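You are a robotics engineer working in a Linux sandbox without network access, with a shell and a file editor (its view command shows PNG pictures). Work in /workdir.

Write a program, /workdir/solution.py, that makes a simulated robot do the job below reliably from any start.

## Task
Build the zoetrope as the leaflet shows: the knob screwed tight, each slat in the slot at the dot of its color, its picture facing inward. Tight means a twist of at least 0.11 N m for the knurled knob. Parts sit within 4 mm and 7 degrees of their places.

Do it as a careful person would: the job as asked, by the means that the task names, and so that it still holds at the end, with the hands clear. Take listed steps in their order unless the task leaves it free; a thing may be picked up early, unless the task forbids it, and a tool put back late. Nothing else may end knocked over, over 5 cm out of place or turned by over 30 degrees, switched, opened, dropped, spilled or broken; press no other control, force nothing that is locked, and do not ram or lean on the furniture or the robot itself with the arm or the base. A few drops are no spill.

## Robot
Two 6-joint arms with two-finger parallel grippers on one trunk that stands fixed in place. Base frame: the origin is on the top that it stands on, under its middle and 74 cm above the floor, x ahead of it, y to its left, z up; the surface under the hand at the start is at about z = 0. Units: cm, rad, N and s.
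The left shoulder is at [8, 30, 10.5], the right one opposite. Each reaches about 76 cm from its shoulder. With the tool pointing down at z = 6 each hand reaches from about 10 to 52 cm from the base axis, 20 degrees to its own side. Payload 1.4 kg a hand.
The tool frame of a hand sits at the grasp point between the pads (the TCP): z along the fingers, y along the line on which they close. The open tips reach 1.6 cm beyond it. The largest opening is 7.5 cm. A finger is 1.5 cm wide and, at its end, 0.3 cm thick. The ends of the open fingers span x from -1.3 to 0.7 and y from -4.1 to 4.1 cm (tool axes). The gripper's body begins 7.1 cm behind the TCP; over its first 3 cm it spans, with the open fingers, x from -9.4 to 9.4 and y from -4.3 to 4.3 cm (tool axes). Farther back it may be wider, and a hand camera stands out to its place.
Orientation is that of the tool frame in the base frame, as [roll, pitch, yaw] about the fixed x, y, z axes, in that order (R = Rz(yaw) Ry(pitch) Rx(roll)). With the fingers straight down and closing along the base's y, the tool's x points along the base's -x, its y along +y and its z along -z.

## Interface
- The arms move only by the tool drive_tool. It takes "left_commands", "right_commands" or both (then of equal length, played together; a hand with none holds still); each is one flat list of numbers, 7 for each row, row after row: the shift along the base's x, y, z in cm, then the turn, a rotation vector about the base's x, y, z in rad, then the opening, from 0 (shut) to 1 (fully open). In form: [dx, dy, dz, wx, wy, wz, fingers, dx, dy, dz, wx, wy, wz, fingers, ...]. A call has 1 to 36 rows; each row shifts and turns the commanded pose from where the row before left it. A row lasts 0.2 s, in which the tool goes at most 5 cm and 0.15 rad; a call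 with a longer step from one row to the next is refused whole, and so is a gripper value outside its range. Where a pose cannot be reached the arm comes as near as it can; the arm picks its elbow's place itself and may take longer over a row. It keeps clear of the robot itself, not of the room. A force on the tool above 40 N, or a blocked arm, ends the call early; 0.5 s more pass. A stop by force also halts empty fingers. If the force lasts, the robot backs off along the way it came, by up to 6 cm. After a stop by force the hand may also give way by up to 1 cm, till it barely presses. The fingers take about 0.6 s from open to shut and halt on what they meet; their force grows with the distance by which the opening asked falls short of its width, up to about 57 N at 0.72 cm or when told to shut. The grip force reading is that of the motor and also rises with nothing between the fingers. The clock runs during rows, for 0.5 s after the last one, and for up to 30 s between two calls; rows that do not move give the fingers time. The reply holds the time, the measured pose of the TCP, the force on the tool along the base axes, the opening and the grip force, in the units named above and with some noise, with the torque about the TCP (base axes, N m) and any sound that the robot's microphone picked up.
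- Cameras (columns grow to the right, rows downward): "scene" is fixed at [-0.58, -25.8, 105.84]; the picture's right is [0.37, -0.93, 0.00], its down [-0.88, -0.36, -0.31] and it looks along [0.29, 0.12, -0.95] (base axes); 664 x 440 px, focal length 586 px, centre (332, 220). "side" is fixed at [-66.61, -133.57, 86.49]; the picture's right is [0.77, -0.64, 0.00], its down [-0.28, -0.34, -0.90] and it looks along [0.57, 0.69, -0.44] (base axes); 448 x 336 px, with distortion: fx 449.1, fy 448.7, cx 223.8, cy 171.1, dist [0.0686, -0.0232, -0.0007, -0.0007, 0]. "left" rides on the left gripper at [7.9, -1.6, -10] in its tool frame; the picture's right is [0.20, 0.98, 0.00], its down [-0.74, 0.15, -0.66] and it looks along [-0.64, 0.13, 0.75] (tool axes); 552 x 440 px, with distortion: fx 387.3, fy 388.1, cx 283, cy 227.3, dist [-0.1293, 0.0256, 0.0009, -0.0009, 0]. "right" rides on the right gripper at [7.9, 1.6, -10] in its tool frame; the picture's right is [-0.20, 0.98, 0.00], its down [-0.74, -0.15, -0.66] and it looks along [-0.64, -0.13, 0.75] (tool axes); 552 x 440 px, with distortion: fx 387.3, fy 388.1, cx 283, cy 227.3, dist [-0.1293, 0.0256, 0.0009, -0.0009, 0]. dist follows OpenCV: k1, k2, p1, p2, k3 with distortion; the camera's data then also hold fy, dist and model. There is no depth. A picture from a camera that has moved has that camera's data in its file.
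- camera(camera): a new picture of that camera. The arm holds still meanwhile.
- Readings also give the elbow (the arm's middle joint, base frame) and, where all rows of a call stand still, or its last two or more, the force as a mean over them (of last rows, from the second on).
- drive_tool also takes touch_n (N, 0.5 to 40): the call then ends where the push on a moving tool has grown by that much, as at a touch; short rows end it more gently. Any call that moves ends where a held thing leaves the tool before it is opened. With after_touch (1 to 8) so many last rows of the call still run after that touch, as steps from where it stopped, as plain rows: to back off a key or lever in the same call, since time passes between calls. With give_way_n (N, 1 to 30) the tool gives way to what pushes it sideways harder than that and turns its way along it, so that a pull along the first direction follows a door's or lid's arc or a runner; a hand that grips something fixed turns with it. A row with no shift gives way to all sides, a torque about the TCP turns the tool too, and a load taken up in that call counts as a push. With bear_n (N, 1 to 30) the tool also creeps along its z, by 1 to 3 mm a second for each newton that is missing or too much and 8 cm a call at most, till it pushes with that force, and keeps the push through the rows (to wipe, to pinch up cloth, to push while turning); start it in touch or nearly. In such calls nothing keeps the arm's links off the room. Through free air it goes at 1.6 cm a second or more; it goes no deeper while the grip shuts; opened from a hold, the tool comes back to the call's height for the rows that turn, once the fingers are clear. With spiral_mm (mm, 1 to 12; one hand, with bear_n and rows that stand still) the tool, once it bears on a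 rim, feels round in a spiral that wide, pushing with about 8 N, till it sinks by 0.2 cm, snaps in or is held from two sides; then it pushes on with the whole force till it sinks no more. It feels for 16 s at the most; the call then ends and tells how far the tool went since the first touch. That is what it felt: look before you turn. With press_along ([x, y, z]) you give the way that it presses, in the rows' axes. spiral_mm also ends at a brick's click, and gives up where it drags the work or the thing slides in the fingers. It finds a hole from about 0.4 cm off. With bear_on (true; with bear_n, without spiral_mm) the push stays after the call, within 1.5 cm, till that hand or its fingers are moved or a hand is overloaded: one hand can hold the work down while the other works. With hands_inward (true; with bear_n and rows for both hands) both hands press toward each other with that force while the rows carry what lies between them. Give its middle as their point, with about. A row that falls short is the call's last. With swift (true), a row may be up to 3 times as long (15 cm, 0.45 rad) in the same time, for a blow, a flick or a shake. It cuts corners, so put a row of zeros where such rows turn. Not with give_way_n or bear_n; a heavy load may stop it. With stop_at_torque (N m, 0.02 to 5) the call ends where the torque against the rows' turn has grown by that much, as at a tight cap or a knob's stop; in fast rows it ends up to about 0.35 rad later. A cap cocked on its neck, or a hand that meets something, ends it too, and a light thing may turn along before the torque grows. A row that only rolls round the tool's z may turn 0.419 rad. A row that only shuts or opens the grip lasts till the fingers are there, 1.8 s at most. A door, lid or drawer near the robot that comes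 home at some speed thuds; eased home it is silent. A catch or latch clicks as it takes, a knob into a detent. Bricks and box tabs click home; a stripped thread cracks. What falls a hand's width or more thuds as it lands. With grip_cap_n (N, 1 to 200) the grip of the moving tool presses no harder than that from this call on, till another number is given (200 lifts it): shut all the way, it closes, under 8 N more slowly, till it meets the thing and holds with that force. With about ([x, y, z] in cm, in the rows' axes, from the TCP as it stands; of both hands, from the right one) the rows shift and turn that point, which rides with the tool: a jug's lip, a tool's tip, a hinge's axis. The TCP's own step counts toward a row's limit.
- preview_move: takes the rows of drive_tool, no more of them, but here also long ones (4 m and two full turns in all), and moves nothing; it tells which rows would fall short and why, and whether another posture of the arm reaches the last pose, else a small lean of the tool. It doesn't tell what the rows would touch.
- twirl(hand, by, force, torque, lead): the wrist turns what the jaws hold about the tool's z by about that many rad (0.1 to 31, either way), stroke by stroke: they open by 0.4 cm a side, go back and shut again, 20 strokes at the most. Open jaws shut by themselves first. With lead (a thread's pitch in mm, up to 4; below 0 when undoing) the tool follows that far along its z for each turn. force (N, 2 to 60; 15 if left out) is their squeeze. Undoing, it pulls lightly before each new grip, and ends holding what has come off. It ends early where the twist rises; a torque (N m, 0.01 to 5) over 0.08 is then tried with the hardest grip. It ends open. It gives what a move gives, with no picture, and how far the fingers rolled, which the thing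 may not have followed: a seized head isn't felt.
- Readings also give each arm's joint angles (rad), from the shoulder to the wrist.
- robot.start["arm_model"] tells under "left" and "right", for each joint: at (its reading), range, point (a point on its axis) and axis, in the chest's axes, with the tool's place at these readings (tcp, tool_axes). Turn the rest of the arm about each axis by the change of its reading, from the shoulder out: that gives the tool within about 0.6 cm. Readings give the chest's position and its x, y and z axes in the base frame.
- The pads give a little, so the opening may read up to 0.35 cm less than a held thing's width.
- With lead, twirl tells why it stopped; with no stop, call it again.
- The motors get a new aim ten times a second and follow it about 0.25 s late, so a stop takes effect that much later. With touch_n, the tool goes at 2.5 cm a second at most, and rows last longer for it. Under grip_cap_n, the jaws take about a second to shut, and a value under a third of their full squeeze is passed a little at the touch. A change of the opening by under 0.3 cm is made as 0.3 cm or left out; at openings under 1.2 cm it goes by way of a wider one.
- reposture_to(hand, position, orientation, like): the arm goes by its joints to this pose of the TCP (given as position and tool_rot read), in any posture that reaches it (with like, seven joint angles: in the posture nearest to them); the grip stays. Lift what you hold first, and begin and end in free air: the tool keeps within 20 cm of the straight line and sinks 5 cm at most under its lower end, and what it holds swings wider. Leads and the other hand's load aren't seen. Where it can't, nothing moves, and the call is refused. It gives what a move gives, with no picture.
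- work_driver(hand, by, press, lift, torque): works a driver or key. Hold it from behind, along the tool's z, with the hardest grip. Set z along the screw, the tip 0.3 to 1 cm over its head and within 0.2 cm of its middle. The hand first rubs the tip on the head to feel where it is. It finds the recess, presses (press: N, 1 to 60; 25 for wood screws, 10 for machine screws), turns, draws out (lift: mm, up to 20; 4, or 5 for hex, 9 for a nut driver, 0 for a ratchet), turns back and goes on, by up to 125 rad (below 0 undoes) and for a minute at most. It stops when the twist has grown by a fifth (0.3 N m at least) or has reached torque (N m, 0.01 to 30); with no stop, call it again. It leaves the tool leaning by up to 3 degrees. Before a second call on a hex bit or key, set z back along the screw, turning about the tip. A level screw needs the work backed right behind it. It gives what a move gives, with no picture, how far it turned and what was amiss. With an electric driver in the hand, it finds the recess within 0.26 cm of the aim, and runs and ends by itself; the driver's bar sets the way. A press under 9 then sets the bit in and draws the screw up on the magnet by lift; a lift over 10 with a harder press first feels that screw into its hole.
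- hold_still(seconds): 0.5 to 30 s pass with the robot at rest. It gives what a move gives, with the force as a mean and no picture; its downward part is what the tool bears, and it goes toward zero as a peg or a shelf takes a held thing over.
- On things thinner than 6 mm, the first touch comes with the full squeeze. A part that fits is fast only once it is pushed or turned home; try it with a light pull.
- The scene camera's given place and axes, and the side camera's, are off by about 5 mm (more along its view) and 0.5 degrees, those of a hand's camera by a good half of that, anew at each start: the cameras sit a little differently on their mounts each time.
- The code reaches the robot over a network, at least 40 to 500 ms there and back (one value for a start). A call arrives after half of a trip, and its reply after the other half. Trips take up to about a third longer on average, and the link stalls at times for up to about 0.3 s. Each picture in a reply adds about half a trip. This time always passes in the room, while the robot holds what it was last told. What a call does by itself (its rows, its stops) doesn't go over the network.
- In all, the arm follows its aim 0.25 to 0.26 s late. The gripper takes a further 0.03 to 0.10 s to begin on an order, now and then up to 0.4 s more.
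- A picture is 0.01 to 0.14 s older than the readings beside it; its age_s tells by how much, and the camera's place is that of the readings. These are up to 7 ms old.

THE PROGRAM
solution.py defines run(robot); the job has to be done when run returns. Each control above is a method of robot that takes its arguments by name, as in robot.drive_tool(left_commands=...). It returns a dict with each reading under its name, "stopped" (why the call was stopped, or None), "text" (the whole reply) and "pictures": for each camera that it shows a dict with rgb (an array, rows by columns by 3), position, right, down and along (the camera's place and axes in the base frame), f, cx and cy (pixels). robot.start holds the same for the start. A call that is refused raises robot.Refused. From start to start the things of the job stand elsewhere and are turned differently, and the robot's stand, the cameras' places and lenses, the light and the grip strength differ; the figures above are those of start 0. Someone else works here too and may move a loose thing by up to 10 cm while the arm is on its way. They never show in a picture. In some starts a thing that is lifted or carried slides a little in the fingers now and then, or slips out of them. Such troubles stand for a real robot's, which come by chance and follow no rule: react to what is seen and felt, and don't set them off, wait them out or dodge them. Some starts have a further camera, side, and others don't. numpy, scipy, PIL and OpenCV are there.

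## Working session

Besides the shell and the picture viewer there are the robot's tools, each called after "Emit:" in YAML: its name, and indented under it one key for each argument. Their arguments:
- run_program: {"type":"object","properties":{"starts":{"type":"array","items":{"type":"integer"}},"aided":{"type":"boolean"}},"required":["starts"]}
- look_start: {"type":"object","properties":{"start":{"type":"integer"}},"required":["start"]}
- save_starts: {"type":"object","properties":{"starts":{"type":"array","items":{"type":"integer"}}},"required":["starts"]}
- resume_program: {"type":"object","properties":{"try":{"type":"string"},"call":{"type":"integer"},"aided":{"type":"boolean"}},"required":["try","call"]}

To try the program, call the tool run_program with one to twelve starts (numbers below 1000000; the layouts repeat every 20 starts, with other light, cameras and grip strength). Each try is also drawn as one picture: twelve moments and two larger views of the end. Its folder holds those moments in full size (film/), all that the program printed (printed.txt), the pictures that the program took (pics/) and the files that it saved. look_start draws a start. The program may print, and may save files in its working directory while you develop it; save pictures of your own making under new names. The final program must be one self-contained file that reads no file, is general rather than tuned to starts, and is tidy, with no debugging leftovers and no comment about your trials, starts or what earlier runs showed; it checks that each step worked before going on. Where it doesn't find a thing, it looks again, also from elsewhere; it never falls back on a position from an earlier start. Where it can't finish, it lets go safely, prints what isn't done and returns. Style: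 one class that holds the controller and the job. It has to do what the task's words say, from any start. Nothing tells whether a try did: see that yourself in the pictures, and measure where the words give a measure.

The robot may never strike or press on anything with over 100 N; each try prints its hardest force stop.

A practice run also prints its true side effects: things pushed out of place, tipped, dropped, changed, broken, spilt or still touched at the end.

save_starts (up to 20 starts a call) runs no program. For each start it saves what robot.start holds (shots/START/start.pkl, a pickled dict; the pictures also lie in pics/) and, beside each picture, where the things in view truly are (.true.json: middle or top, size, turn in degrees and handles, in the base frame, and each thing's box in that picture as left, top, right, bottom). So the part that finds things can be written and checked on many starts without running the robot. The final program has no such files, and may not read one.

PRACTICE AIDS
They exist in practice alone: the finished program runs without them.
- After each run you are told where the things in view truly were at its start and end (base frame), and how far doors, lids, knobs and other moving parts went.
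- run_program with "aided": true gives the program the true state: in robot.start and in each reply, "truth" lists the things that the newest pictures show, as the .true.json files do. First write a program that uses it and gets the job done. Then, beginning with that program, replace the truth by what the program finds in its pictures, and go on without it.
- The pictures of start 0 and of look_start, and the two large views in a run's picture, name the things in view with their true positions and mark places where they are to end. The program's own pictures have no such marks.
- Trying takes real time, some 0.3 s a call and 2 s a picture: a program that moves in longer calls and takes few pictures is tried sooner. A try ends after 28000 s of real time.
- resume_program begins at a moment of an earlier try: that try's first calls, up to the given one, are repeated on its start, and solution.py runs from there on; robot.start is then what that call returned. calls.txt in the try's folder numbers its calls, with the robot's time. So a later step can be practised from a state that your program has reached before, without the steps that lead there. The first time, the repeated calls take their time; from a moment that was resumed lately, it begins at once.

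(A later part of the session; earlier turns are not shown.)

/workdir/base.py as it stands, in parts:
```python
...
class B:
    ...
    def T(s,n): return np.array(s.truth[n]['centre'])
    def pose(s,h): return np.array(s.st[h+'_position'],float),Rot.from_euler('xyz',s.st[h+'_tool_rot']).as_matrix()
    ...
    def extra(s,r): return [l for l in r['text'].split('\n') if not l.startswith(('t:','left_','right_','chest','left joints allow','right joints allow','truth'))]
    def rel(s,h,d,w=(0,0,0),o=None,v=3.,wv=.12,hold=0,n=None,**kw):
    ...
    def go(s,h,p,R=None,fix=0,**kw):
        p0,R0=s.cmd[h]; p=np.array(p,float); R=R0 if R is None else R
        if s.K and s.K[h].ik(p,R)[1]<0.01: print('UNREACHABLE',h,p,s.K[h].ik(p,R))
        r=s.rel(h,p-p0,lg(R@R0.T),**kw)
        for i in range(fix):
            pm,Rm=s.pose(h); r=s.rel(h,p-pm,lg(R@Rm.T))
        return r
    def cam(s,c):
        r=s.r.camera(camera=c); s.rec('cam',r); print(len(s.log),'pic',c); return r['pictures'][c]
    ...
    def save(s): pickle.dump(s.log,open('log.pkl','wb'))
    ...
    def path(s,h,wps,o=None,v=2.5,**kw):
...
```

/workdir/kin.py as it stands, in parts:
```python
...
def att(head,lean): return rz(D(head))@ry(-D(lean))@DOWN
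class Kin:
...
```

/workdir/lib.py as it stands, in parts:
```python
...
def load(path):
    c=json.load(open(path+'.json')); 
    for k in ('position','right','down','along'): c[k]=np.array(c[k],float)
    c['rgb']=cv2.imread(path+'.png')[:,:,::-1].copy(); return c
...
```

View /workdir/v/a.png

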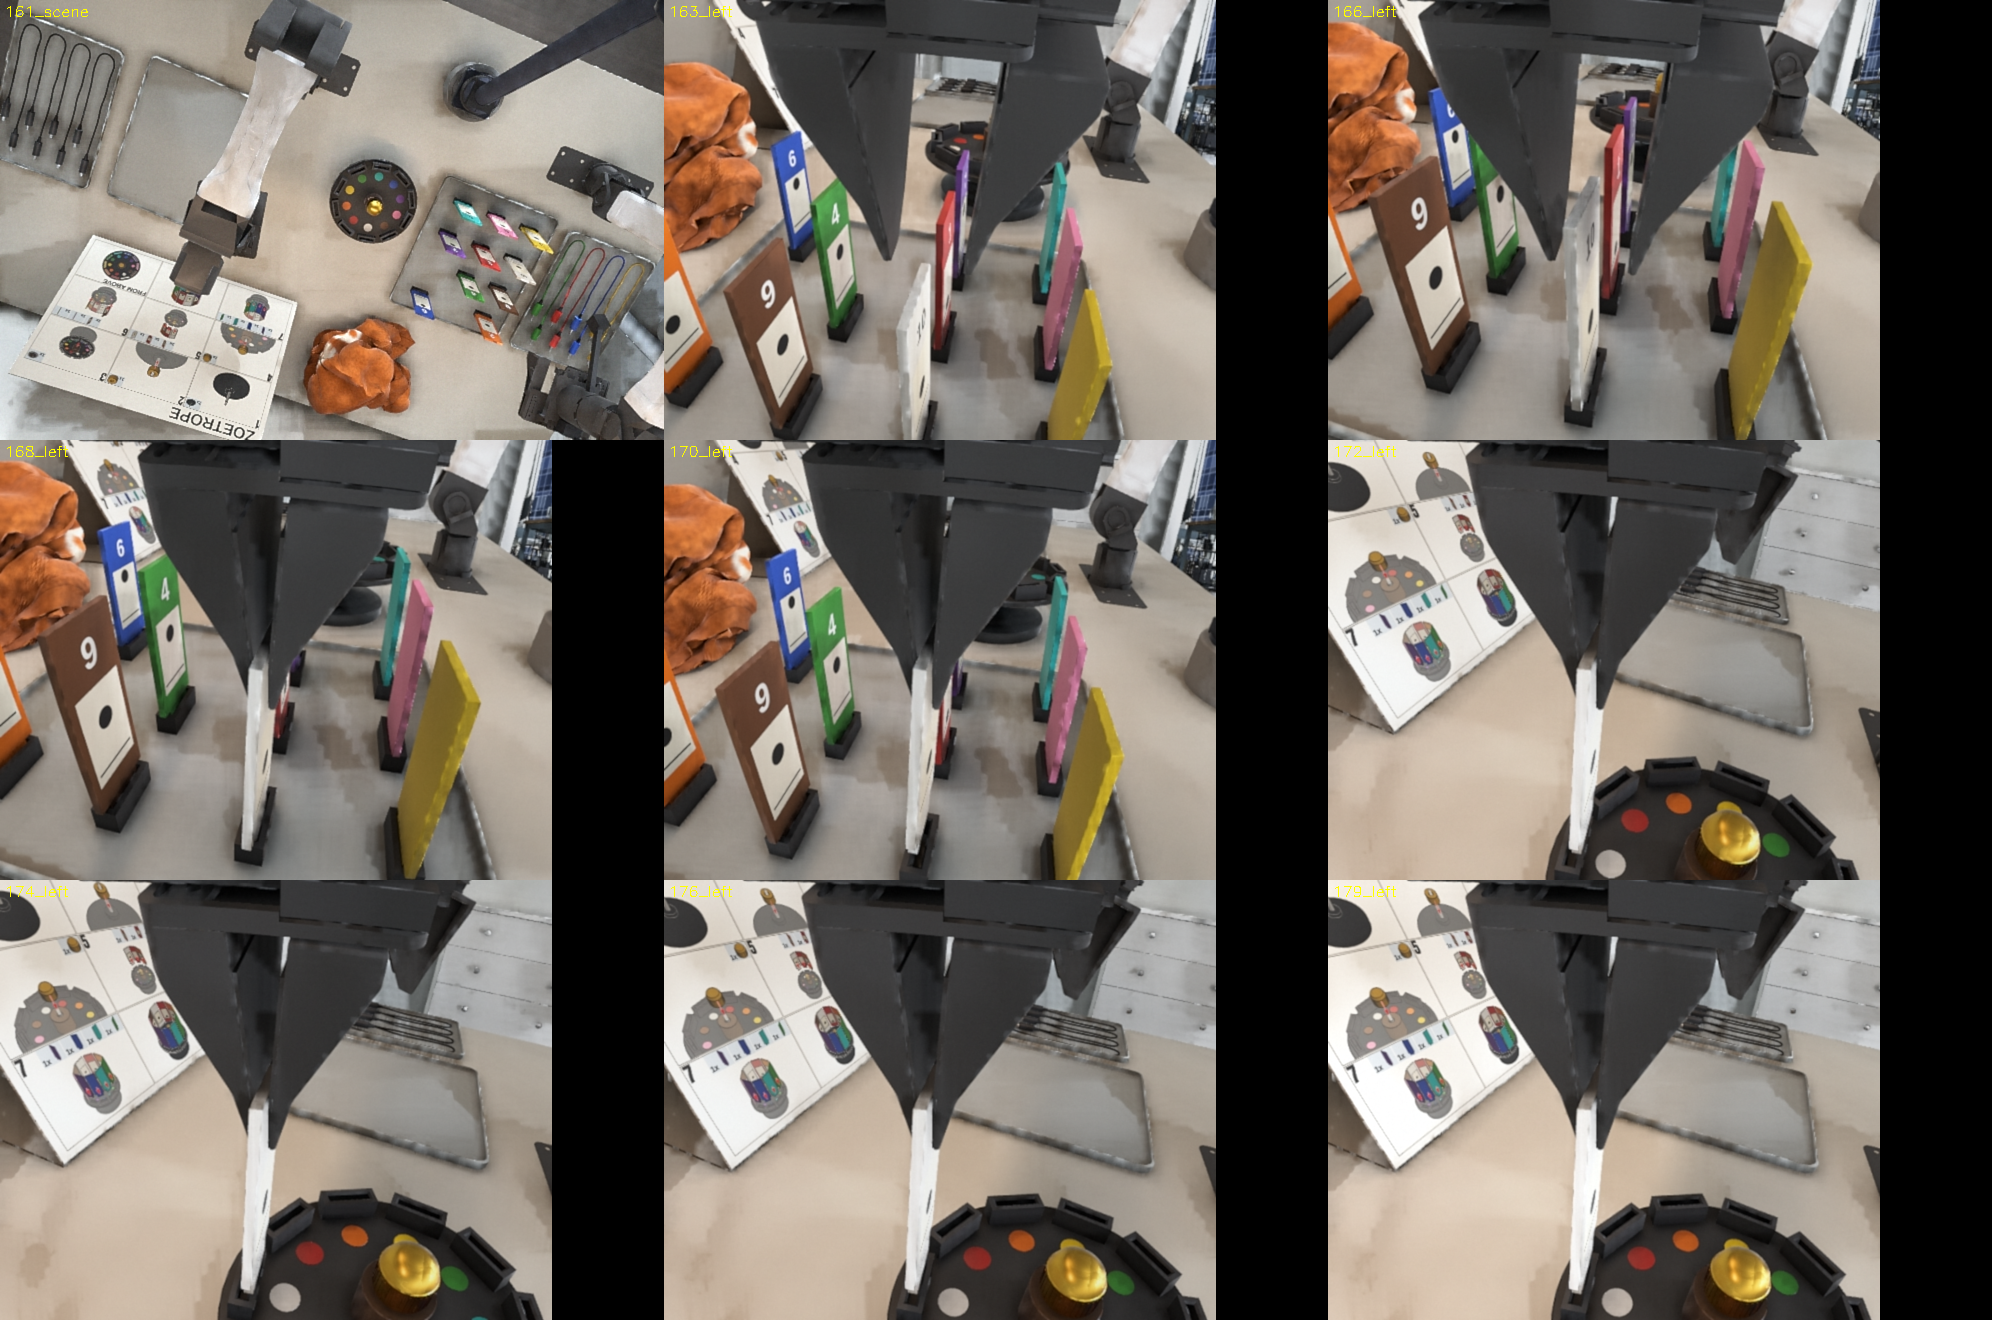

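```bash
cd /workdir && python3 -c "
import pickle
L=pickle.load(open('runs/006_start0/log.pkl','rb'))
for i in (3,4,31,32): print(i+1,L[i][0],list(L[i][1].keys()), L[i][2])
print(L[32][1]['truth'][:3])
print(L[31][1]['text'])
"; cat runs/004_start0/solution.py | sed -n '/^def run/,$p'; cat runs/005_start0/solution.py | sed -n '/^def run/,$p'
```

```text
4 cam ['stopped', 'text', 'taken', 'truth'] {'left': {'position': array([24.73, 32.09, 20.16]), 'right': array([ 0.9784,  0.1957, -0.0669]), 'down': array([ 0.1581, -0.4992,  0.852 ]), 'along': array([ 0.1334, -0.8441, -0.5193]), 'f': 387.3, 'cx': 283.0, 'cy': 227.3, 'fy': 388.1, 'dist': array([-0.1293,  0.0256,  0.0009, -0.0009,  0.    ]), 'model': 'radial', 'age_s': 0.115}}
5 go ['stopped', 'text', 't', 'left_position', 'left_tool_rot', 'left_wrist_force', 'left_torque', 'left_opening', 'left_gripper_force', 'left_joint angles', 'left_elbow', 'right_position', 'right_tool_rot', 'right_wrist_force', 'right_torque', 'right_opening', 'right_gripper_force', 'right_joint angles', 'right_elbow', "left joints allow a turn about the tool's z of", 'chest position', 'chest axes', 'truth'] {}
32 go ['stopped', 'text', 't', 'left_position', 'left_tool_rot', 'left_wrist_force', 'left_torque', 'left_opening', 'left_gripper_force', 'left_joint angles', 'left_elbow', 'right_position', 'right_tool_rot', 'right_wrist_force', 'right_torque', 'right_opening', 'right_gripper_force', 'right_joint angles', 'right_elbow', "left joints allow a turn about the tool's z of", 'chest position', 'chest axes', 'stopped in row 6 (left hand)', 'truth'] {}
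33 cam ['stopped', 'text', 'taken', 'truth'] {'left': {'position': array([27.75,  2.85, 22.88]), 'right': array([ 0.9263,  0.3712, -0.0642]), 'down': array([ 0.2443, -0.4623,  0.8524]), 'along': array([ 0.2867, -0.8053, -0.5189]), 'f': 387.3, 'cx': 283.0, 'cy': 227.3, 'fy': 388.1, 'dist': array([-0.1293,  0.0256,  0.0009, -0.0009,  0.    ]), 'model': 'radial', 'age_s': 0.112}}
[{'name': 'zoetrope foot', 'centre': [24.4, -9.0, 4.6], 'size': [12.0, 12.0, 9.2], 'yaw': -7.0, 'tilt': 0, 'foot_top_z': [0.0, 9.2]}, {'name': 'slotted disc', 'centre': [24.4, -9.0, 6.4], 'size': [16.0, 16.0, 3.0], 'yaw': -115.0, 'tilt': 0, 'foot_top_z': [4.8, 8.0]}, {'name': 'red slat', 'centre': [26.4, 14.5, 5.4], 'size': [3.8, 0.4, 10.0], 'yaw': -90.0, 'tilt': 3, 'foot_top_z': [0.4, 10.4]}]
t: 352.3
left_position: [31.36, -7.25, 15.78]
left_tool_rot: [3.141, 0.314, 1.757]
left_wrist_force: [-1.2, 0.8, -0.5]
left_torque: [0.02, 0.01, 0.01]
left_opening: 0.31
left_gripper_force: 56.5
left_joint angles: [0.965, 0.675, 0.0, 0.771, 1.405, 1.443, -0.401]
left_elbow: [16.5, 14.8, 31.11]
right_position: [28.03, -31.94, 17.15]
right_tool_rot: [-3.136, 0.258, -2.972]
right_wrist_force: [0.0, 0.2, 0.0]
right_torque: [0.04, 0.01, 0.04]
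right_opening: 5.26
right_gripper_force: 0.1
right_joint angles: [-0.084, -0.244, 0.0, 1.84, 1.295, 1.511, -0.244]
right_elbow: [1.61, -29.59, 36.09]
left joints allow a turn about the tool's z of: [1.571, -2.443]
chest position: [-0.01, 0.0, 10.5]
chest axes: [[1.0, 0.0, 0.0], [0.0, 1.0, 0.0], [0.0, 0.0, 1.0]]
stopped in row 6 (left hand): the force on the tool changed by as much as was asked; the commanded pose now lies on the row's line, as far along as the tool got
def run(robot):
    b=B(robot); R='right'; L='left'; F='zoetrope foot'
    def call(n,**kw):
        r=getattr(robot,n)(**kw); b.rec(n,r); b.cmd[R]=b.pose(R); print(len(b.log),n,b.pose(R)[0],r[R+'_wrist_force'],r[R+'_torque'],r[R+'_opening'],b.extra(r)); return r
    def show(n): t=b.truth[n]; print('   ',n,t['centre'],t['yaw'],t['tilt'],t['foot_top_z'])
    def pick(n,z,head,o=.7):
        p=b.T(n); b.go(R,[p[0],p[1],12],att(head,0),o=o); b.cam(R); p=b.T(n)
        b.go(R,[p[0],p[1],z+3],fix=1); b.cam(R); p=b.T(n)
        b.go(R,[p[0],p[1],z],fix=1); b.cam(R); show(n)
        b.rel(R,[0,0,0],o=0,hold=3); b.cam(R); show(n)
        b.rel(R,[0,0,3],v=1); b.cam(R); show(n)
    def align(n,bottom,head):
        p=b.pose(R)[0]; b.go(R,[p[0],p[1],14])
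        f=b.T(F); b.go(R,[f[0],f[1],14],att(head,0)); 
        for i in range(3):
            b.cam(R); show(n); show(F)
            e=b.T(F)-b.T(n); e[2]=bottom-b.truth[n]['foot_top_z'][0]; b.rel(R,e)
        b.cam(R); show(n)
    b.go(L,[36,28,20],att(0,20))
    f=b.T(F); b.go(R,[f[0],f[1],13],att(30,0)); b.cam(R); f=b.T(F)
    b.go(R,[f[0],f[1],6],att(30,0),fix=1); b.cam(R)
    b.rel(R,[0,0,0],o=0,hold=3); b.rel(R,[0,0,1.2],v=.5); b.rel(R,[24-f[0],-10-f[1],0],v=1.5); b.rel(R,[0,0,-1.2],v=.5); b.rel(R,[0,0,0],o=.7,hold=3); b.cam(R); b.rel(R,[0,0,7]); b.cam(R)
    n='brass bearing'; pick(n,2.3,0); align(n,9.6,30)
    for i in range(7):
        r=b.rel(R,[0,0,-1],v=.25,touch_n=6); b.cam(R); show(n)
        if r['stopped']: break
    b.rel(R,[0,0,0],o=.6,hold=3); b.cam(R); show(n)
    b.rel(R,[0,0,8]); b.cam(R); show(n)
    n='slotted disc'; pick(n,3.0,0); align(n,9.6,30)
    for i in range(7):
        r=b.rel(R,[0,0,-1],v=.25,touch_n=6); b.cam(R); show(n)
        if r['stopped']: break
    b.rel(R,[0,0,0],o=.7,hold=3); b.cam(R); show(n)
    b.rel(R,[0,0,6]); b.cam(R); show(n)
    n='knurled knob'; pick(n,2.3,0); align(n,9.6,30)
    for i in range(3):
        r=b.rel(R,[0,0,-.5],v=.25,touch_n=5); b.cam(R); show(n)
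        if r['stopped']: break
    call('twirl',hand=R,by=20,force=15,torque=.16,lead=1.); b.cam(R); show(n); show('slotted disc'); show(F)
    b.rel(R,[0,0,4],o=.7); b.cam(R); show(n)
    b.save()
def run(robot):
    b=B(robot); R='right'; L='left'; F='zoetrope foot'; n='knurled knob'; Dn='slotted disc'
    for i in range(4):
        r=b.call('twirl',hand=R,by=20,force=15,torque=.16,lead=1.); b.cam(R); b.show(n,Dn,F)
        if len(b.extra(r))>2 or r['stopped']: break
    b.rel(R,[0,0,4],o=.7); b.cam(R); b.show(n)
    p=b.pose(R)[0]
    b.go(R,[p[0],p[1],14],att(30,0))
    b.go(R,[p[0],p[1],8.2],att(30,0)); b.cam(R)
    b.rel(R,[0,0,0],o=0,hold=3,grip_cap_n=15); b.cam(R); b.show(n,Dn,F)
    for i in range(3):
        b.rel(R,[0,0,0],[0,0,-.3],wv=.08,stop_at_torque=.3); b.cam(R); b.show(n,Dn,F)
    b.rel(R,[0,0,0],o=.7,hold=3,grip_cap_n=200); b.rel(R,[0,0,6]); b.cam(R); b.show(n,Dn,F)
    b.save()
```

```bash
cd /workdir && cat kin.py model0.py base.py > solution.py && cat >> solution.py <<'EOF'
ORDER=['white','red','orange','brown','pink','yellow','purple','blue','teal','green']
def run(robot):
    b=B(robot); R='right'; L='left'; F='zoetrope foot'; Dn='slotted disc'; LEAN=18; b.quiet=True
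    import builtins,io,contextlib
    b.K={h:Kin(robot.start,h) for h in b.H}
    for h in b.H:
        p,Rm=b.pose(h); b.path(h,[([p[0],p[1],17],Rm),([p[0]-8,p[1]*1.5,19],att(0,10))])
    b.cam('scene')
    P0={n:b.T(n) for n in b.truth}
    def rep(tag,h,n,r=None):
        p,Rm=b.pose(h); t=b.truth[n]
        print('  ##',n,tag,'t',b.st['t'],'rel',(b.T(n)-p)@Rm,'tilt',t['tilt'],'yaw',t['yaw'],'c',t['centre'],'o',b.st[h+'_opening'],b.st[h+'_gripper_force'],(r or {}).get('stopped'),b.extra(r) if r else '')
    def moved():
        for n in P0:
            if np.linalg.norm(b.T(n)-P0[n])>.6: print('  MOVED',n,P0[n],b.T(n),b.truth[n]['yaw'],b.truth[n]['tilt'],'t',b.st['t']); P0[n]=b.T(n)
    for n,z in (('brass bearing',2.3),(Dn,3.0),('knurled knob',2.3)):
        p=b.T(n); b.path(R,[([p[0],p[1],12],att(0,0))],o=.7); b.cam(R); moved(); p=b.T(n)
        b.go(R,[p[0],p[1],z+3]); moved(); p=b.T(n); b.go(R,[p[0],p[1],z],fix=1); moved()
        r=b.rel(R,[0,0,0],o=0,hold=3); rep('shut',R,n,r)
        r=b.rel(R,[0,0,3],v=1); rep('lift',R,n,r)
        r=b.go(R,[p[0],p[1],14]); rep('up',R,n,r)
        r=b.go(R,[26,-22,14],att(20,0)); b.cam(R); rep('carried',R,n,r)
        r=b.go(R,[p[0],p[1],14],att(0,0)); rep('back',R,n,r)
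        r=b.go(R,[p[0],p[1],z+.2],v=1.5,touch_n=8); rep('down',R,n,r)
        b.rel(R,[0,0,0],o=.7,hold=3); b.rel(R,[0,0,9]); P0[n]=b.T(n)
    b.path(R,[([30,-45,19],att(0,10))]); b.cam('scene')
    for c in ORDER:
        n=c+' slat'; moved(); t=b.T(n); A=att(-90,LEAN); p=b.pose(L)[0]
        b.path(L,[([p[0],p[1],16],b.cmd[L][1]),([t[0],t[1],16],A),([t[0],t[1],13],A)],o=.35); moved(); t=b.T(n)
        b.path(L,[([t[0],t[1]+.4,9.4],A)])
        r=b.rel(L,[0,0,0],o=0,hold=3); rep('shut',L,n,r); g=b.cmd[L]
        r=b.path(L,[([t[0],t[1]+.4,11.6],A)],v=.7); rep('lift',L,n,r)
        r=b.path(L,[([t[0],t[1]+.4,21],A)]); rep('up',L,n,r)
        r=b.path(L,[([27,-3,21],att(-50,LEAN))]); b.cam(L); rep('carried',L,n,r)
        r=b.path(L,[([t[0],t[1]+.4,21],A),([t[0],t[1]+.4,11.6],A)]); rep('back',L,n,r)
        r=b.go(L,*g,v=.5,touch_n=10); rep('down',L,n,r)
        b.rel(L,[0,0,0],o=.35,hold=3); b.path(L,[([t[0],t[1]+.4,14],A)]); b.cam('scene'); P0[n]=b.T(n)
    b.save()
EOF
```

```text
(no output)
```

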